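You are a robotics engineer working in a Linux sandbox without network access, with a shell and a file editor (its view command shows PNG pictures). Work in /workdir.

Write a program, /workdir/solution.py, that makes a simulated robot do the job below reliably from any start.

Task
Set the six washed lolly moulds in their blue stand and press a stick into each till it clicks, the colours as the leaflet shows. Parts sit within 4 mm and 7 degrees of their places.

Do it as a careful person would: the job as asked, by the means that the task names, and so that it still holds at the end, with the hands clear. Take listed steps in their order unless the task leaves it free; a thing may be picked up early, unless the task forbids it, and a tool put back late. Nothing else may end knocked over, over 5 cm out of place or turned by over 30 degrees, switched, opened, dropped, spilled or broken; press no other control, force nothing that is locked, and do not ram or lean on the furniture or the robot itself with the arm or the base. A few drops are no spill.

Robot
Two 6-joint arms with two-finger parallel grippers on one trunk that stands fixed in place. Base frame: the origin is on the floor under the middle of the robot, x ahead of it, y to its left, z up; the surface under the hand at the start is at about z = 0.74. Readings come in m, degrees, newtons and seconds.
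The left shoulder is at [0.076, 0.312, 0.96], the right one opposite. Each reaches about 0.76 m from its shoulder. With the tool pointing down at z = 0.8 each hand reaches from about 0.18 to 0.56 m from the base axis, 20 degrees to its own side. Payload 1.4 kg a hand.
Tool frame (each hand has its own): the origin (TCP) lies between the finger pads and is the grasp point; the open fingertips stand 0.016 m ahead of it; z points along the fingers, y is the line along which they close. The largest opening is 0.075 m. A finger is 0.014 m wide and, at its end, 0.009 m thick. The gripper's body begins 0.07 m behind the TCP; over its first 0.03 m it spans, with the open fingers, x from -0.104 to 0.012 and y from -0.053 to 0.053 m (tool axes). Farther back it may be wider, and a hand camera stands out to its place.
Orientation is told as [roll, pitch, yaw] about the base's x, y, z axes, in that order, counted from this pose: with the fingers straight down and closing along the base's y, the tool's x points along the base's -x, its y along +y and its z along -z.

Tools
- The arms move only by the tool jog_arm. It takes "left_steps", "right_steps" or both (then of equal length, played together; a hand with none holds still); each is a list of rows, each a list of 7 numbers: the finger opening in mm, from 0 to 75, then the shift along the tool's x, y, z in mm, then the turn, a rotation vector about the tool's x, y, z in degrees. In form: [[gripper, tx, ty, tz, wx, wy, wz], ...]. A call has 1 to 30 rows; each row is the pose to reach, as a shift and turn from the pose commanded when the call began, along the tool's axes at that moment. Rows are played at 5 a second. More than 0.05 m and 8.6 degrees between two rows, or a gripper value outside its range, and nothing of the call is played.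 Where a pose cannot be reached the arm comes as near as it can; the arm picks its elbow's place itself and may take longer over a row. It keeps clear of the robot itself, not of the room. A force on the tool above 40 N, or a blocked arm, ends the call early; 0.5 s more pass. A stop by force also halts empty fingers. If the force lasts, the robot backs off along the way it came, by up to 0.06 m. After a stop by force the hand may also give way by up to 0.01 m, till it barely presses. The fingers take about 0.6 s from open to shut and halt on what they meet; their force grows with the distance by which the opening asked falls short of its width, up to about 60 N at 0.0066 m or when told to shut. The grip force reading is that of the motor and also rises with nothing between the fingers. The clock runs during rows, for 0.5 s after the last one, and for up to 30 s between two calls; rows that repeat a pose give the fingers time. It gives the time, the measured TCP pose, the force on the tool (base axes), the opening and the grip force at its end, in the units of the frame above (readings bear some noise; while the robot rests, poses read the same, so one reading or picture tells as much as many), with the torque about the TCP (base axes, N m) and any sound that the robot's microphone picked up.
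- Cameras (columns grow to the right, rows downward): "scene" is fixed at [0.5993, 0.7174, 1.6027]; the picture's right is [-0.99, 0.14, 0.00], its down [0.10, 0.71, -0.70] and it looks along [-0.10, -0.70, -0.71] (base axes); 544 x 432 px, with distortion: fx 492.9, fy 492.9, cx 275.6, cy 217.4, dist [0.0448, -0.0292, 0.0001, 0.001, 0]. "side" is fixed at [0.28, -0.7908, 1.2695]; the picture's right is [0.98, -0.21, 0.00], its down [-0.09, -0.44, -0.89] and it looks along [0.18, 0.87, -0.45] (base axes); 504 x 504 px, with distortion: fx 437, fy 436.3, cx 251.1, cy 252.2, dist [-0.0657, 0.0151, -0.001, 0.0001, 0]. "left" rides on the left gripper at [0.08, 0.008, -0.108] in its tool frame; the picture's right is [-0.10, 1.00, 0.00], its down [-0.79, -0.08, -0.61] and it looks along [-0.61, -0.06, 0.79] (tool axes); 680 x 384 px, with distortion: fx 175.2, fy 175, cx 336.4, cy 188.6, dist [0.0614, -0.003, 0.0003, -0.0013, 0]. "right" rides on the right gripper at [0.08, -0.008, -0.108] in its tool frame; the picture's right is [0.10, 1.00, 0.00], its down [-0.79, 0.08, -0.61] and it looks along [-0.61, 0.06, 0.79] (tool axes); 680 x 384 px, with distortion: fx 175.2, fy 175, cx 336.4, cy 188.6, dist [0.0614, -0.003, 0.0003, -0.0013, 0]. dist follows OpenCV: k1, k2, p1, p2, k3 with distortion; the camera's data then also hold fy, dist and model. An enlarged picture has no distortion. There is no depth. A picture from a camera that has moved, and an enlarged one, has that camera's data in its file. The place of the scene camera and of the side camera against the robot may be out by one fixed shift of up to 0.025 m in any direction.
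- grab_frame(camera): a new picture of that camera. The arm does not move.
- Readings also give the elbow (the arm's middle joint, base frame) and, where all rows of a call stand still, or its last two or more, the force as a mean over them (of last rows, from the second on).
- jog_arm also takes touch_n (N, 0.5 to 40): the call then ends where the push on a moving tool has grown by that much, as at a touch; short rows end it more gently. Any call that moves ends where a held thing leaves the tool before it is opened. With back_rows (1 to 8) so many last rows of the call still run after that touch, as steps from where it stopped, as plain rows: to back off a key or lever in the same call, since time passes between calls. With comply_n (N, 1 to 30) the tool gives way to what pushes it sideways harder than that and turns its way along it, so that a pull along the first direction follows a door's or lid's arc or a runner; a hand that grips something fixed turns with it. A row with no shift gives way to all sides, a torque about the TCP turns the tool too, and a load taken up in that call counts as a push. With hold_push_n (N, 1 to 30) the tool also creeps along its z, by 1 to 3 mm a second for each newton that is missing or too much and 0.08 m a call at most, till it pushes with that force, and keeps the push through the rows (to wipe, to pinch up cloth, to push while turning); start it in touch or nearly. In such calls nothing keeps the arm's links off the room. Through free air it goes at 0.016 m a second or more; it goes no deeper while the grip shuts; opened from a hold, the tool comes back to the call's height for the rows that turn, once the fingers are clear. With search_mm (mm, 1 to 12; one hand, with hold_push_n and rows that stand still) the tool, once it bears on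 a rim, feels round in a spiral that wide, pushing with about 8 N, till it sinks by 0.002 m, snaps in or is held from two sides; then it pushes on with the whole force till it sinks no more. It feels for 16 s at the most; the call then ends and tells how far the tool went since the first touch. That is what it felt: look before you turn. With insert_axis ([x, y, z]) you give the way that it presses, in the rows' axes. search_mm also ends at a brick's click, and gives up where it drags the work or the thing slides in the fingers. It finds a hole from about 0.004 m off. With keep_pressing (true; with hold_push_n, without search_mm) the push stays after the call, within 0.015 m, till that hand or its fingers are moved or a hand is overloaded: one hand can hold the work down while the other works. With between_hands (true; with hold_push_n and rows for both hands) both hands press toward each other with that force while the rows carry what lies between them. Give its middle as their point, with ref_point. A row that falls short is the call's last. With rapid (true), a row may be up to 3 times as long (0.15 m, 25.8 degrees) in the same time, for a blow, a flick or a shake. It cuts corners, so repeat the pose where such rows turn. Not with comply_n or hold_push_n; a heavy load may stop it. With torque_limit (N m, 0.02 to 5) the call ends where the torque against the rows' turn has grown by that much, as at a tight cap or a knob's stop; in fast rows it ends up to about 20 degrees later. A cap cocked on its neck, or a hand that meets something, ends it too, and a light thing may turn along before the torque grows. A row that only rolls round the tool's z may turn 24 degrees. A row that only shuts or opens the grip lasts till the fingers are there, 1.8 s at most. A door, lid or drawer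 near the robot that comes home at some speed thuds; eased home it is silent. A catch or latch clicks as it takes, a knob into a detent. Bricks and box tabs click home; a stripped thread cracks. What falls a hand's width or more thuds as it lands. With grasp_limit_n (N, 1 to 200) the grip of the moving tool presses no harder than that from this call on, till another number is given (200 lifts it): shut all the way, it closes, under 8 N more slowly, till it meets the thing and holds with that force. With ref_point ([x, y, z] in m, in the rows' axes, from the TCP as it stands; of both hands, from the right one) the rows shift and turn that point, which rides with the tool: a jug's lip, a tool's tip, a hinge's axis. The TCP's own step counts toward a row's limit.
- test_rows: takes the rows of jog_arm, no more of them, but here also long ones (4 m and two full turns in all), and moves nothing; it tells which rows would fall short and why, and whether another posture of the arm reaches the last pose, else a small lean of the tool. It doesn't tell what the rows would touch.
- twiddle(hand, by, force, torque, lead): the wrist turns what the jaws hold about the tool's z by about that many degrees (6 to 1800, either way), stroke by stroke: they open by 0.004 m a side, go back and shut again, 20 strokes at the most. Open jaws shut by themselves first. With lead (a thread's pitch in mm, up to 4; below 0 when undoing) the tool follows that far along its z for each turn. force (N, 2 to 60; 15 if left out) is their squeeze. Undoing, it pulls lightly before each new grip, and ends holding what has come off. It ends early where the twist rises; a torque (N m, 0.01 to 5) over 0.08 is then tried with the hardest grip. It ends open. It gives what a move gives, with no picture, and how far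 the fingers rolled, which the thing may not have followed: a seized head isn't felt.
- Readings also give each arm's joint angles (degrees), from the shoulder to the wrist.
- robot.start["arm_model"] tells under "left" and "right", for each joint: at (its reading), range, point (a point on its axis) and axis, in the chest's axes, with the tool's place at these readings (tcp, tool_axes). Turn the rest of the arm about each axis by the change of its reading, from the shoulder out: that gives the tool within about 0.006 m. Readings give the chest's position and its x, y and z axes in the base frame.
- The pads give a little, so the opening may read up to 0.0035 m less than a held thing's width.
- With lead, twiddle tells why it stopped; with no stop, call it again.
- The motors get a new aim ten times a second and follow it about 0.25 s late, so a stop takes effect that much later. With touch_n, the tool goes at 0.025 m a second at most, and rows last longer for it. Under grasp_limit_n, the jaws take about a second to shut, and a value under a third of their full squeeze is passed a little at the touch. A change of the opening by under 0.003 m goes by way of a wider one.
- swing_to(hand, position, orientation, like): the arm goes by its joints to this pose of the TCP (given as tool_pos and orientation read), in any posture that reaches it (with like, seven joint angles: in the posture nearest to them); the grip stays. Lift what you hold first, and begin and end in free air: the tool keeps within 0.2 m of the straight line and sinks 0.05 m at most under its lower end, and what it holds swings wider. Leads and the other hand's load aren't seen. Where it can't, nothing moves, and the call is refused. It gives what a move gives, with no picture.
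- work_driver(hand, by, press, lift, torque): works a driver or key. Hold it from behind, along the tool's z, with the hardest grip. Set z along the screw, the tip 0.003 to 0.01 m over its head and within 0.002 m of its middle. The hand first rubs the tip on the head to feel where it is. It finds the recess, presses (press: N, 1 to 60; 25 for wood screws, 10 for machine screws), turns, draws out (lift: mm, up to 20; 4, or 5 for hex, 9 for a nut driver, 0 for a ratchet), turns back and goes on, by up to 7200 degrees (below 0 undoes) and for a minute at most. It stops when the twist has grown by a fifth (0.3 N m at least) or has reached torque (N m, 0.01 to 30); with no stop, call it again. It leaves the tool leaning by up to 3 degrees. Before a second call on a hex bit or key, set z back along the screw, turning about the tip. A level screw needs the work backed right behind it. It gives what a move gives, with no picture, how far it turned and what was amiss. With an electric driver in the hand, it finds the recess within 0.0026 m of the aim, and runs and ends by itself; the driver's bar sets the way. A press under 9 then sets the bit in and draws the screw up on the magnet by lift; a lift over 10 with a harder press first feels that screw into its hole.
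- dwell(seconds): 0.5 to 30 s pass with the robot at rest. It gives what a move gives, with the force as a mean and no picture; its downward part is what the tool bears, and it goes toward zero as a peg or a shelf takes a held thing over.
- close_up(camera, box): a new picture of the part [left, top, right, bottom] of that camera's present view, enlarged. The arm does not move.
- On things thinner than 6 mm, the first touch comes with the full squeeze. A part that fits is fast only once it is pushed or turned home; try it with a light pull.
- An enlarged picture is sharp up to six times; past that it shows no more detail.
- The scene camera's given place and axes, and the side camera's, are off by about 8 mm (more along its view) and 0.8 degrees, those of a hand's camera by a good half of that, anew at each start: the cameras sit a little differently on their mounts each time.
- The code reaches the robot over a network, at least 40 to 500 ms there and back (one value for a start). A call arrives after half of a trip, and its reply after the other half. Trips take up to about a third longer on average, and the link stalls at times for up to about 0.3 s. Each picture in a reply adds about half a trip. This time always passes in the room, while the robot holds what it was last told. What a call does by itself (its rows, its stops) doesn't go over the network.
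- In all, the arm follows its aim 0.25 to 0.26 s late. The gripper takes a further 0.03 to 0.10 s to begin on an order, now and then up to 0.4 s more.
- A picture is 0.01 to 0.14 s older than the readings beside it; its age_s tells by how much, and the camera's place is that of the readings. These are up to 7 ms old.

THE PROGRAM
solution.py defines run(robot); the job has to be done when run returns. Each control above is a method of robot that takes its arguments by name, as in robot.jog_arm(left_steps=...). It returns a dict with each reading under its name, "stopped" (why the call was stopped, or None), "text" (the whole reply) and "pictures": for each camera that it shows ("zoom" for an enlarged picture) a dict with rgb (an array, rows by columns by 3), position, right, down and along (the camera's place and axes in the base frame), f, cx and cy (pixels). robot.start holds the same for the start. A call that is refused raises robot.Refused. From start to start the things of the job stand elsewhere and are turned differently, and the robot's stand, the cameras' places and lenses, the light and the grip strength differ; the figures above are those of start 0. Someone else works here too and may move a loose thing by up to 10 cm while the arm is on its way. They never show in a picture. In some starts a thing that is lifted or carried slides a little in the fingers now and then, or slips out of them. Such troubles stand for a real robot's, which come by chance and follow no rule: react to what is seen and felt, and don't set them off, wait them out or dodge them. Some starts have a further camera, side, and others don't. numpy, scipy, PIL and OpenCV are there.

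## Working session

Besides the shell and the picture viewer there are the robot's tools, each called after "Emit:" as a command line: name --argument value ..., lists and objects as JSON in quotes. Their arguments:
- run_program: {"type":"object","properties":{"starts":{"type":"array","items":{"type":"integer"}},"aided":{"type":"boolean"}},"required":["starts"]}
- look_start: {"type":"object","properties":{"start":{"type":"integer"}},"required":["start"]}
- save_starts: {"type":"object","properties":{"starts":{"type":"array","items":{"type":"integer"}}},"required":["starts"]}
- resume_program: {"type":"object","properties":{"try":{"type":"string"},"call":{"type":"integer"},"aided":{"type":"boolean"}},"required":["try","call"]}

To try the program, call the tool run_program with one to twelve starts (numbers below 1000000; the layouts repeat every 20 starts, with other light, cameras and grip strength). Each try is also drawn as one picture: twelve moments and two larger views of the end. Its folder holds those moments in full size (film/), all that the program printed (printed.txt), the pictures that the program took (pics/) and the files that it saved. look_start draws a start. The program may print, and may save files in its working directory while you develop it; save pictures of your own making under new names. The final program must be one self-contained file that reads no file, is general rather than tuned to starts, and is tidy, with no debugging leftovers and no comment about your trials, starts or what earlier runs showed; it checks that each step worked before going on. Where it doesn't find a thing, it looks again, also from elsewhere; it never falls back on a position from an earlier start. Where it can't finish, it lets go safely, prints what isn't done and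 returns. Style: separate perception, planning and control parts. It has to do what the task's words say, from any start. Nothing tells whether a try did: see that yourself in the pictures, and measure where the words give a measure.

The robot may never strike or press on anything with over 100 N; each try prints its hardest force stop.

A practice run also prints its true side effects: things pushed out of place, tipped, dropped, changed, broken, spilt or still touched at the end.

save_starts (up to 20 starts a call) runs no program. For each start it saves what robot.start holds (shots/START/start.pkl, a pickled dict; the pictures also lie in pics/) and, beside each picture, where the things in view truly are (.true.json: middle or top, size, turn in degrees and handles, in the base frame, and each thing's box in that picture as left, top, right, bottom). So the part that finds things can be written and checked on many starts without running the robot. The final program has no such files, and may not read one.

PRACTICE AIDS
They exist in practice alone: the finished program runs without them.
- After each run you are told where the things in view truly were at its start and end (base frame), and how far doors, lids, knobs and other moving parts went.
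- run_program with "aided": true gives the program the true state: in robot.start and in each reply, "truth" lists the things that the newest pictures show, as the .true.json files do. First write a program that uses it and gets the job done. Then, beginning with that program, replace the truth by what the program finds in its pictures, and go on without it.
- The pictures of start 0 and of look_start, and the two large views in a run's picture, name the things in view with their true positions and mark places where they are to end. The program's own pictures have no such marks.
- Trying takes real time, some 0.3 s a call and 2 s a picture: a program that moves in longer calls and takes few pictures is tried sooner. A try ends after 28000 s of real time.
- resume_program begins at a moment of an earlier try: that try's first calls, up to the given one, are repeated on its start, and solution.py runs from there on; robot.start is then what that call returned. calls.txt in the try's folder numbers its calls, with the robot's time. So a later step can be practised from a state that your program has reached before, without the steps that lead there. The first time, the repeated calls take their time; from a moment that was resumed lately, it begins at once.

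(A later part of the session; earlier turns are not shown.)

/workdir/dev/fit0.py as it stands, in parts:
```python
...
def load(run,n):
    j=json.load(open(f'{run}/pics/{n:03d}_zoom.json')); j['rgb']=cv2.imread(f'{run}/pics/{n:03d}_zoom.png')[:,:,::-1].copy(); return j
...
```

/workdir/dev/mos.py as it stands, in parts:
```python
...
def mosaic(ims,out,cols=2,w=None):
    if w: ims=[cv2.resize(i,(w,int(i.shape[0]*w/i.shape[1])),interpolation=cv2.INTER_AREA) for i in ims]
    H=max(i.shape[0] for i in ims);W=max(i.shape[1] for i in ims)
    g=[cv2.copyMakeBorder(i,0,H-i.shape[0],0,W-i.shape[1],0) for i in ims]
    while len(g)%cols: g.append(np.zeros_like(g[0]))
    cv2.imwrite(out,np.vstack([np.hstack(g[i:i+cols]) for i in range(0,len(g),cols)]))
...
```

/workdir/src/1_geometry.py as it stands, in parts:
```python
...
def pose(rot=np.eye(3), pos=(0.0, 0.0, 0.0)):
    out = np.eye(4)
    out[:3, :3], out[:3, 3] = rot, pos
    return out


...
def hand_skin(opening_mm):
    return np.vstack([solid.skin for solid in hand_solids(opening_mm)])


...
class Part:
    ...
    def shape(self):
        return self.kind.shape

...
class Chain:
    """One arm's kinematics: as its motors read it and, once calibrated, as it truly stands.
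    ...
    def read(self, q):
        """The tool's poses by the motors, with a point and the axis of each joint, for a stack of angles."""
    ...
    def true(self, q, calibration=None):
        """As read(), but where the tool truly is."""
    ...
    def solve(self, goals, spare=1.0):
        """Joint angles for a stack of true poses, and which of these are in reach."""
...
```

```bash
cd /workdir && cat dev/lib.py dev/base.py dev/t1.py dev/mos.py dev/e2.py
```

```text
import glob,pickle,sys,time
for f in sorted(glob.glob('/workdir/src/[1-5]*.py')): exec(compile(open(f).read(),f,'exec'))
sys.path.insert(0,'/workdir/dev')
from mos import mosaic
np.set_printoptions(precision=4,suppress=True,linewidth=200)
def overlay(view,items,k=1):
    im=cv2.resize(np.clip(view.image,0,255).astype(np.uint8)[:,:,::-1],None,fx=k,fy=k,interpolation=cv2.INTER_CUBIC).copy()
    for shape,T,screens in items:
        P,N,_=trace(view,shape,T,screens)
        for u in view.project(P): cv2.circle(im,(int((u[0]+.5)*k*16-8),int((u[1]+.5)*k*16-8)),13,(255,0,255) if shape is not STAND else (0,255,255),-1,cv2.LINE_AA,4)
    return im
import numpy as np, cv2, pickle, time
from scipy.spatial.transform import Rotation as Rot
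np.set_printoptions(precision=4,suppress=True,linewidth=200)
R0=np.diag([-1.,1,-1])
def ori2R(o): return Rot.from_euler('xyz',o,degrees=True).as_matrix()@R0
def R2ori(R): return Rot.from_matrix(R@R0).as_euler('xyz',degrees=True)
def tool(az,tilt,roll=0):
    return Rot.from_euler('z',az,degrees=True).as_matrix()@Rot.from_euler('y',-tilt,degrees=True).as_matrix()@R0@Rot.from_euler('z',roll,degrees=True).as_matrix()
class Bot:
    def __init__(s,robot):
        s.r=robot; s.last=robot.start; s.log=[('start',{},robot.start)]
        s.cmd={h:s.pose(h) for h in('left','right')}; s.g={'left':75,'right':75}
    def call(s,name,**k):
        t=time.time(); r=getattr(s.r,name)(**k); s.log.append((name,k,r)); s.dt=time.time()-t
        if 'left_tool_pos' in r: s.last=r
        return r
    def pose(s,h): return np.array(s.last[h+'_tool_pos']),ori2R(s.last[h+'_orientation'])
    def rep(s,h,tag=''):
        p,R=s.pose(h); cp,cR=s.cmd[h]; r=s.last
        print(len(s.log)-1,tag,h,'t',r['time_s'],'p',p,'err mm',np.round((p-cp)*1e3,1),'deg',np.round(Rot.from_matrix(R@cR.T).as_rotvec(degrees=True),1),'F',r[h+'_ft_force'],'w',r[h+'_gripper_width'],r[h+'_grip_force'],r['stopped'],list(r.get('pictures',{})),round(s.dt,1))
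    def move(s,h,p,R,g=None,step=0.025,hold=0,**k):
        cp,cR=s.cmd[h]; p=np.array(p,float)
        if g is not None: s.g[h]=g
        d=cR.T@(p-cp); w=Rot.from_matrix(cR.T@R).as_rotvec(degrees=True)
        n=int(max(1,np.ceil(np.linalg.norm(d)/step),np.ceil(np.linalg.norm(w)/7)))
        rows=[[s.g[h],*map(float,d*1e3*min(i,n)/n),*map(float,w*min(i,n)/n)] for i in range(1,n+1+hold)]
        s.call('jog_arm',**{h+'_steps':rows},**k); s.cmd[h]=(p,R); s.rep(h,'move')
    def swing(s,h,p,R,**k):
        s.call('swing_to',hand=h,position=[float(x) for x in p],orientation=[float(x) for x in R2ori(R)],**k); s.cmd[h]=(np.array(p,float),R); s.rep(h,'swing')
    def zoom(s,cam,box):
        r=s.call('close_up',camera=cam,box=[int(b) for b in box]); return r['pictures']['zoom']
    def save(s): pickle.dump(s.log,open('log.pkl','wb'))
exec(open('dev/lib.py').read())
ims=[]
for run in('004_start4','004_start1','004_start11'):
  log=pickle.load(open(f'runs/{run}/log.pkl','rb'))
  for h,(i0,i1,i2,i3) in(('right',(2,3,6,12)),('left',(32,33,36,42))):
    ch=Chain(log[0][2],h)
    def state(i):
        j=max(k for k in range(i) if 'left_tool_pos' in log[k][2]); r=log[j][2]
        T=pose(Rotation.from_euler('xyz',r[h+'_orientation'],degrees=True).as_matrix()@TOOL_DOWN,r[h+'_tool_pos'])
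        q=ch.joints_at(T,DEG*np.array(r[h+'_joint angles'])[ch.used]); p=log[i][2]['pictures']['zoom']
        cam=pose(Rotation.from_matrix(np.array([p['right'],p['down'],p['along']]).T).as_matrix(),p['position'])
        return q,inverse(T)@cam,p,r[h+'_gripper_width']
    gains=white_balance(state(i1)[2]['rgb']); offs=[]
    for i in(i2,i3):
        q,mount,p,w=state(i); v=View(p,mount,gains)
        f=locate(v,FingerOutline(w),'black',np.eye(4),spread(6,0.3),within=12*MM); offs.append(f.pose)
        print(run,h,'fingers',np.round(gap(np.eye(4),f.pose)*np.r_[[1e3]*3,[57.3]*3],1),round(f.support,2),np.round(np.sqrt(np.diag(f.covariance))[:3]*1e3,2))
    q,mount,p,w=state(i1); T=ch.true(q[None])[0][0]; cam=T@inverse(offs[0])@mount
    own=[place(T,s.corners) for s in hand_solids(round(w*1e3))[:3]]
    v=View(p,cam,gains,own); t=time.time(); f=find_stand(v); print('  stand',gains,f.pose[:3,3],f.support,f.seen,time.time()-t)
    D=pose(np.eye(3),(.485,-.01,.816))@inverse(f.pose); v.camera=D@cam; st=Body(STAND,D@f.pose)
    items=[(STAND,st.pose,[])]; t=time.time()
    area=lambda s:.25<s[0]<.72 and abs(s[1])<.5
    for kind,c,n in [(MOULD,'white',6)]+[(STICK,c,1) for c in STICK_COLOURS]:
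        for pt in find_parts(v,kind,c,[.75],[st],area,n):
            print('    ',pt.name,pt.pose[:3,3],pt.pose[:3,2]); items.append((pt.shape,pt.pose,[st]+pt.racked*[rack_screen(pt.pose)]))
    print('  t',time.time()-t); ims.append(overlay(v,items))
mosaic(ims,'view/a.png',2)
import pickle,sys,cv2,numpy as np
def mosaic(ims,out,cols=2,w=None):
    if w: ims=[cv2.resize(i,(w,int(i.shape[0]*w/i.shape[1])),interpolation=cv2.INTER_AREA) for i in ims]
    H=max(i.shape[0] for i in ims);W=max(i.shape[1] for i in ims)
    g=[cv2.copyMakeBorder(i,0,H-i.shape[0],0,W-i.shape[1],0) for i in ims]
    while len(g)%cols: g.append(np.zeros_like(g[0]))
    cv2.imwrite(out,np.vstack([np.hstack(g[i:i+cols]) for i in range(0,len(g),cols)]))
if __name__=='__main__':
    log=pickle.load(open(sys.argv[1]+'/log.pkl','rb'))
    sel=[int(a) for a in sys.argv[2:]]
    ims=[]
    for i,(n,k,r) in enumerate(log):
        if i==0 or (sel and i not in sel): continue
        for c,p in r.get('pictures',{}).items():
            im=p['rgb'][:,:,::-1].copy(); cv2.putText(im,f"{i} {k.get('camera')}",(5,20),0,.7,(0,255,255),2); ims.append(im)
    mosaic(ims,'view/a.png',2)
def run(robot):
    b=Bot(robot); b.rep=lambda *a:None
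    B=[170,40,510,232]
    try:
        for h,sg in(('right',-1),('left',1)):
            b.move(h,[0.40,sg*0.16,0.99],tool(-sg*20,10)); b.zoom(h,[0,0,680,384]); b.zoom(h,B)
            b.move(h,[0.40,sg*0.16,0.93],tool(-sg*10,-5))
            for g in (75,36,10):
                b.move(h,*b.cmd[h],g=g,hold=3); b.zoom(h,[190,130,490,300]); b.zoom(h,[270,140,410,219])
            b.g[h]=75
            for p,az,t,r in (([.45,.08,.90],28,35,0),([.52,-.06,.92],38,40,0),([.42,.0,.95],60,35,-50),([.44,.0,.95],50,50,0),([.45,.1,.95],40,25,50),([.5,.25,.92],0,30,0),([.56,.28,.91],20,35,0),([.42,.2,.91],-10,25,0)):
                b.move(h,[p[0],sg*p[1],p[2]],tool(-sg*az,t,-sg*r)); b.zoom(h,B)
            b.move(h,[0.35,sg*0.35,1.0],tool(0,10))
    finally: b.save()
```

```bash
cd /workdir && ls start0/pics shots/0 shots/0/pics && python3 -c "
import json
d=json.load(open('shots/0/pics/000_scene.true.json'))
print(json.dumps(d)[:3500])"; cat runs/004_start4/printed.txt | head -30
```

```text
shots/0:
pics
start.pkl

shots/0/pics:
000_left.json
000_left.png
000_left.true.json
000_right.json
000_right.png
000_right.true.json
000_scene.json
000_scene.png
000_scene.true.json
000_side.json
000_side.png
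000_side.true.json

start0/pics:
000_left.json
000_left.png
000_right.json
000_right.png
000_scene.json
000_scene.png
000_side.json
000_side.png
{"time_s": 0.0, "things": [{"name": "lolly mould", "centre": [0.583, 0.325, 0.771], "size": [0.043, 0.043, 0.085], "yaw": -90.0, "tilt": 90, "foot_top_z": [0.75, 0.793], "box": [232, 395, 281, 421]}, {"name": "lolly mould", "centre": [0.583, 0.25, 0.771], "size": [0.043, 0.043, 0.085], "yaw": -90.0, "tilt": 90, "foot_top_z": [0.75, 0.793], "box": [229, 356, 276, 380]}, {"name": "lolly mould", "centre": [0.583, 0.175, 0.771], "size": [0.043, 0.043, 0.085], "yaw": -90.0, "tilt": 90, "foot_top_z": [0.75, 0.793], "box": [225, 322, 270, 345]}, {"name": "lolly mould", "centre": [0.413, 0.325, 0.771], "size": [0.043, 0.043, 0.085], "yaw": -90.0, "tilt": 90, "foot_top_z": [0.75, 0.793], "box": [325, 382, 376, 407]}, {"name": "lolly mould", "centre": [0.413, 0.25, 0.771], "size": [0.043, 0.043, 0.085], "yaw": -90.0, "tilt": 90, "foot_top_z": [0.75, 0.793], "box": [317, 345, 364, 369]}, {"name": "lolly mould", "centre": [0.413, 0.175, 0.771], "size": [0.043, 0.043, 0.085], "yaw": -90.0, "tilt": 90, "foot_top_z": [0.75, 0.793], "box": [310, 312, 354, 334]}, {"name": "lolly stick", "centre": [0.405, -0.31, 0.802], "size": [0.045, 0.045, 0.096], "yaw": -90.0, "tilt": 0, "foot_top_z": [0.754, 0.85], "box": [287, 144, 304, 162]}, {"name": "lolly stick", "centre": [0.405, -0.21, 0.802], "size": [0.045, 0.045, 0.096], "yaw": -90.0, "tilt": 0, "foot_top_z": [0.754, 0.85], "box": [293, 168, 311, 188]}, {"name": "lolly stick", "centre": [0.485, -0.31, 0.802], "size": [0.045, 0.045, 0.096], "yaw": -90.0, "tilt": 0, "foot_top_z": [0.754, 0.85], "box": [257, 146, 274, 166]}, {"name": "lolly stick", "centre": [0.565, -0.21, 0.802], "size": [0.045, 0.045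, 0.096], "yaw": -90.0, "tilt": 0, "foot_top_z": [0.754, 0.85], "box": [229, 174, 247, 194]}, {"name": "lolly stick", "centre": [0.565, -0.31, 0.802], "size": [0.045, 0.045, 0.096], "yaw": -90.0, "tilt": 0, "foot_top_z": [0.754, 0.85], "box": [226, 149, 243, 168]}, {"name": "lolly stick", "centre": [0.485, -0.21, 0.802], "size": [0.045, 0.045, 0.096], "yaw": -90.0, "tilt": 0, "foot_top_z": [0.754, 0.85], "box": [261, 171, 280, 191]}, {"name": "mould stand", "centre": [0.485, -0.01, 0.783], "size": [0.216, 0.148, 0.066], "yaw": -90.0, "tilt": 0, "foot_top_z": [0.75, 0.816], "box": [244, 206, 326, 305]}, {"name": "wooden draining board", "centre": [0.505, -0.01, 0.771], "size": [0.74, 0.36, 0.063], "yaw": -90.0, "tilt": 0, "foot_top_z": [0.74, 0.803], "box": [190, 156, 402, 440]}]}
```

View /workdir/runs/004_start4/film.png

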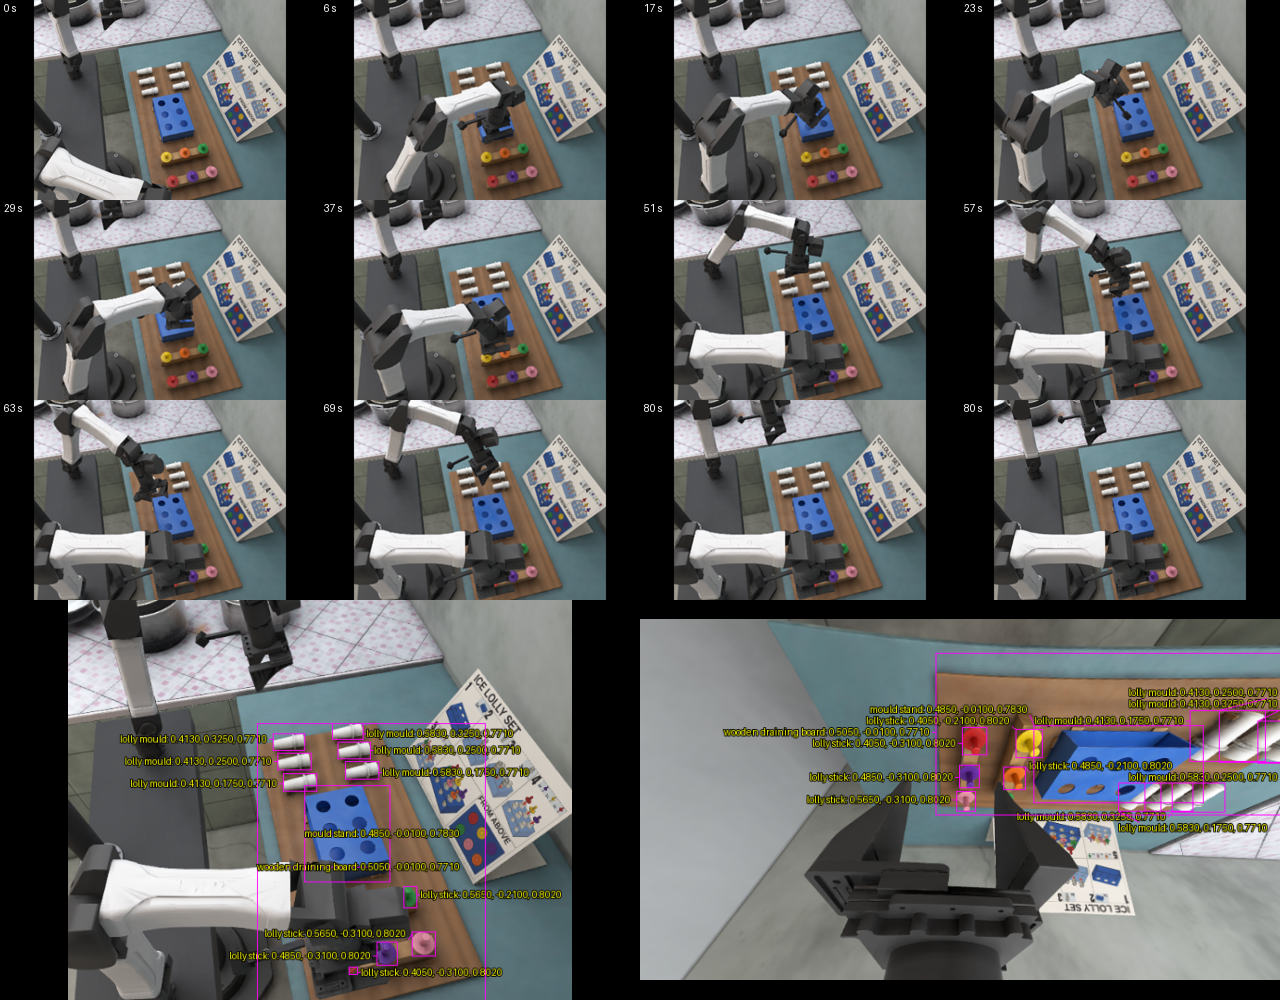

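```bash
cd /workdir && df -h . | tail -1 && python3 - <<'E'
exec(open('dev/lib.py').read())
log=pickle.load(open('runs/004_start4/log.pkl','rb'))
s=log[0][2]
print(s.keys())
for h in ('left','right'):
    ch=Chain(s,h); print(h,ch.limits/DEG, ch.home/DEG); print(ch.points,ch.axes)
for i in (1,2,3):
    r=log[i][2]; print(log[i][0],{k:v for k,v in r.items() if k not in('pictures','truth')})
    for c,p in r.get('pictures',{}).items(): print({k:(v if k!='rgb' else v.shape) for k,v in p.items()})
print({k:(v if k!='rgb' else v.shape) for k,v in s['pictures']['right'].items()})
ch=Chain(s,'right')
G=np.array([pose(aim(a,t),(x,y,z)) for a in (0,20,40) for t in range(0,70,10) for x in (.4,.5,.56) for y in (-.2,0,.06) for z in (.8,.87,.94)])
t=time.time(); q,ok=ch.solve(G); print(len(G),ok.mean(),time.time()-t)
print(len(hand_skin(50)),len(MOULD.shape.skin),len(STICK.shape.skin),len(STAND.skin))
E
```

```text
/dev/vda        252G  1.7G   80G   3% /
dict_keys(['stopped', 'text', 'time_s', 'left_tool_pos', 'left_orientation', 'left_ft_force', 'left_moment', 'left_gripper_width', 'left_grip_force', 'left_joint angles', 'left_elbow', 'right_tool_pos', 'right_orientation', 'right_ft_force', 'right_moment', 'right_gripper_width', 'right_grip_force', 'right_joint angles', 'right_elbow', 'chest position', 'chest axes', 'truth', 'pictures', 'arm_model'])
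left [[-148.  173.]
 [ -88.  118.]
 [   2.  175.]
 [ -88.   88.]
 [   2.  178.]
 [-118.  118.]] [-35.5    4.24  90.47  85.07  90.3  -35.23]
[[0.0603 0.3    0.9191]
 [0.0766 0.3116 0.96  ]
 [0.0925 0.3229 1.2233]
 [0.2953 0.4675 1.2629]
 [0.3277 0.4906 1.1891]
 [0.2955 0.4679 1.1536]] [[ 0.      0.     -1.    ]
 [-0.5805  0.8142  0.    ]
 [-0.5805  0.8142  0.    ]
 [-0.5805  0.8142  0.    ]
 [ 0.8142  0.5805  0.0038]
 [-0.0001 -0.0064  1.    ]]
right [[-148.  173.]
 [ -88.  118.]
 [   2.  175.]
 [ -88.   88.]
 [   2.  178.]
 [-118.  118.]] [-30.89   5.02  96.95  77.95  90.48 -30.71]
[[ 0.0601 -0.3     0.9191]
 [ 0.0773 -0.3102  0.96  ]
 [ 0.0971 -0.3221  1.223 ]
 [ 0.3134 -0.4517  1.2309]
 [ 0.3474 -0.472   1.1569]
 [ 0.3134 -0.452   1.1216]] [[ 0.      0.      1.    ]
 [ 0.5137  0.858   0.    ]
 [ 0.5137  0.858   0.    ]
 [ 0.5137  0.858   0.    ]
 [-0.858   0.5137 -0.0014]
 [-0.0031 -0.0078 -1.    ]]
jog_arm {'stopped': None, 'text': "time_s: 3.4\nleft_tool_pos: [0.2514, 0.4687, 1.0226]\nleft_orientation: [0.4, 0.0, 0.3]\nleft_ft_force: [-0.6, -0.3, -0.5]\nleft_moment: [0.02, 0.01, -0.01]\nleft_gripper_width: 0.0747\nleft_grip_force: 0.0\nleft_joint angles: [-35.5, 4.2, 0.0, 90.5, 85.1, 90.3, -35.2]\nleft_elbow: [0.0921, 0.3226, 1.2228]\nright_tool_pos: [0.4002, -0.1599, 0.9897]\nright_orientation: [0.2, -10.1, 20.2]\nright_ft_force: [-5.5, -2.5, -2.5]\nright_moment: [-0.01, -0.04, 0.02]\nright_gripper_width: 0.075\nright_grip_force: 0.0\nright_joint angles: [22.2, 21.9, 0.0, 75.3, 72.8, 90.1, 2.0]\nright_elbow: [0.1726, -0.2566, 1.2037]\nright joints allow a turn about the tool's z of: [120.0, -120.0]\nchest position: [0.0002, 0.0, 0.96]\nchest axes: [[1.0, 0.0, 0.0], [0.0, 1.0, 0.0], [0.0, 0.0, 1.0]]", 'time_s': 3.4, 'left_tool_pos': [0.2514, 0.4687, 1.0226], 'left_orientation':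 [0.4, 0.0, 0.3], 'left_ft_force': [-0.6, -0.3, -0.5], 'left_moment': [0.02, 0.01, -0.01], 'left_gripper_width': 0.0747, 'left_grip_force': 0.0, 'left_joint angles': [-35.5, 4.2, 0.0, 90.5, 85.1, 90.3, -35.2], 'left_elbow': [0.0921, 0.3226, 1.2228], 'right_tool_pos': [0.4002, -0.1599, 0.9897], 'right_orientation': [0.2, -10.1, 20.2], 'right_ft_force': [-5.5, -2.5, -2.5], 'right_moment': [-0.01, -0.04, 0.02], 'right_gripper_width': 0.075, 'right_grip_force': 0.0, 'right_joint angles': [22.2, 21.9, 0.0, 75.3, 72.8, 90.1, 2.0], 'right_elbow': [0.1726, -0.2566, 1.2037], "right joints allow a turn about the tool's z of": [120.0, -120.0], 'chest position': [0.0002, 0.0, 0.96], 'chest axes': [[1.0, 0.0, 0.0], [0.0, 1.0, 0.0], [0.0, 0.0, 1.0]]}
close_up {'stopped': None, 'text': '1.06 times; it has an f, cx and cy of its own', '1.06 times; it has an f, cx and cy of its own': ''}
{'position': array([ 0.3117, -0.1999,  1.0812]), 'right': array([-0.4353,  0.9002, -0.0131]), 'down': array([0.5999, 0.3009, 0.7413]), 'along': array([ 0.6713,  0.3149, -0.6711]), 'f': 186.4, 'cx': 335.7, 'cy': 189.5, 'age_s': 0.029, 'rgb': (385, 680, 3)}
close_up {'stopped': None, 'text': '2.06 times; it has an f, cx and cy of its own', '2.06 times; it has an f, cx and cy of its own': ''}
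{'position': array([ 0.3117, -0.1999,  1.0813]), 'right': array([-0.4352,  0.9002, -0.0131]), 'down': array([0.5999, 0.3009, 0.7414]), 'along': array([ 0.6713,  0.3149, -0.671 ]), 'f': 361.7, 'cx': 332.4, 'cy': 295.4, 'age_s': 0.027, 'rgb': (385, 680, 3)}
{'position': array([ 0.1896, -0.4582,  1.0984]), 'right': array([-0.0956,  0.9954, -0.0065]), 'down': array([0.7885, 0.0798, 0.6097]), 'along': array([ 0.6075,  0.0532, -0.7926]), 'f': 175.2, 'cx': 336.4, 'cy': 188.6, 'fy': 175.0, 'dist': array([ 0.0614, -0.003 ,  0.0003, -0.0013,  0.    ]), 'model': 'radial', 'age_s': 0.027, 'rgb': (384, 680, 3)}
567 0.7336860670194003 0.10631704330444336
1013 226 282 482
```

```bash
cd /workdir && python3 - <<'E'
exec(open('dev/lib.py').read())
ims=[cv2.imread(f'shots/{i}/pics/000_scene.png')[100:432,100:480] for i in range(20)]
mosaic(ims,'view/a.png',5,w=300)
E
```

```text
(no output)
```

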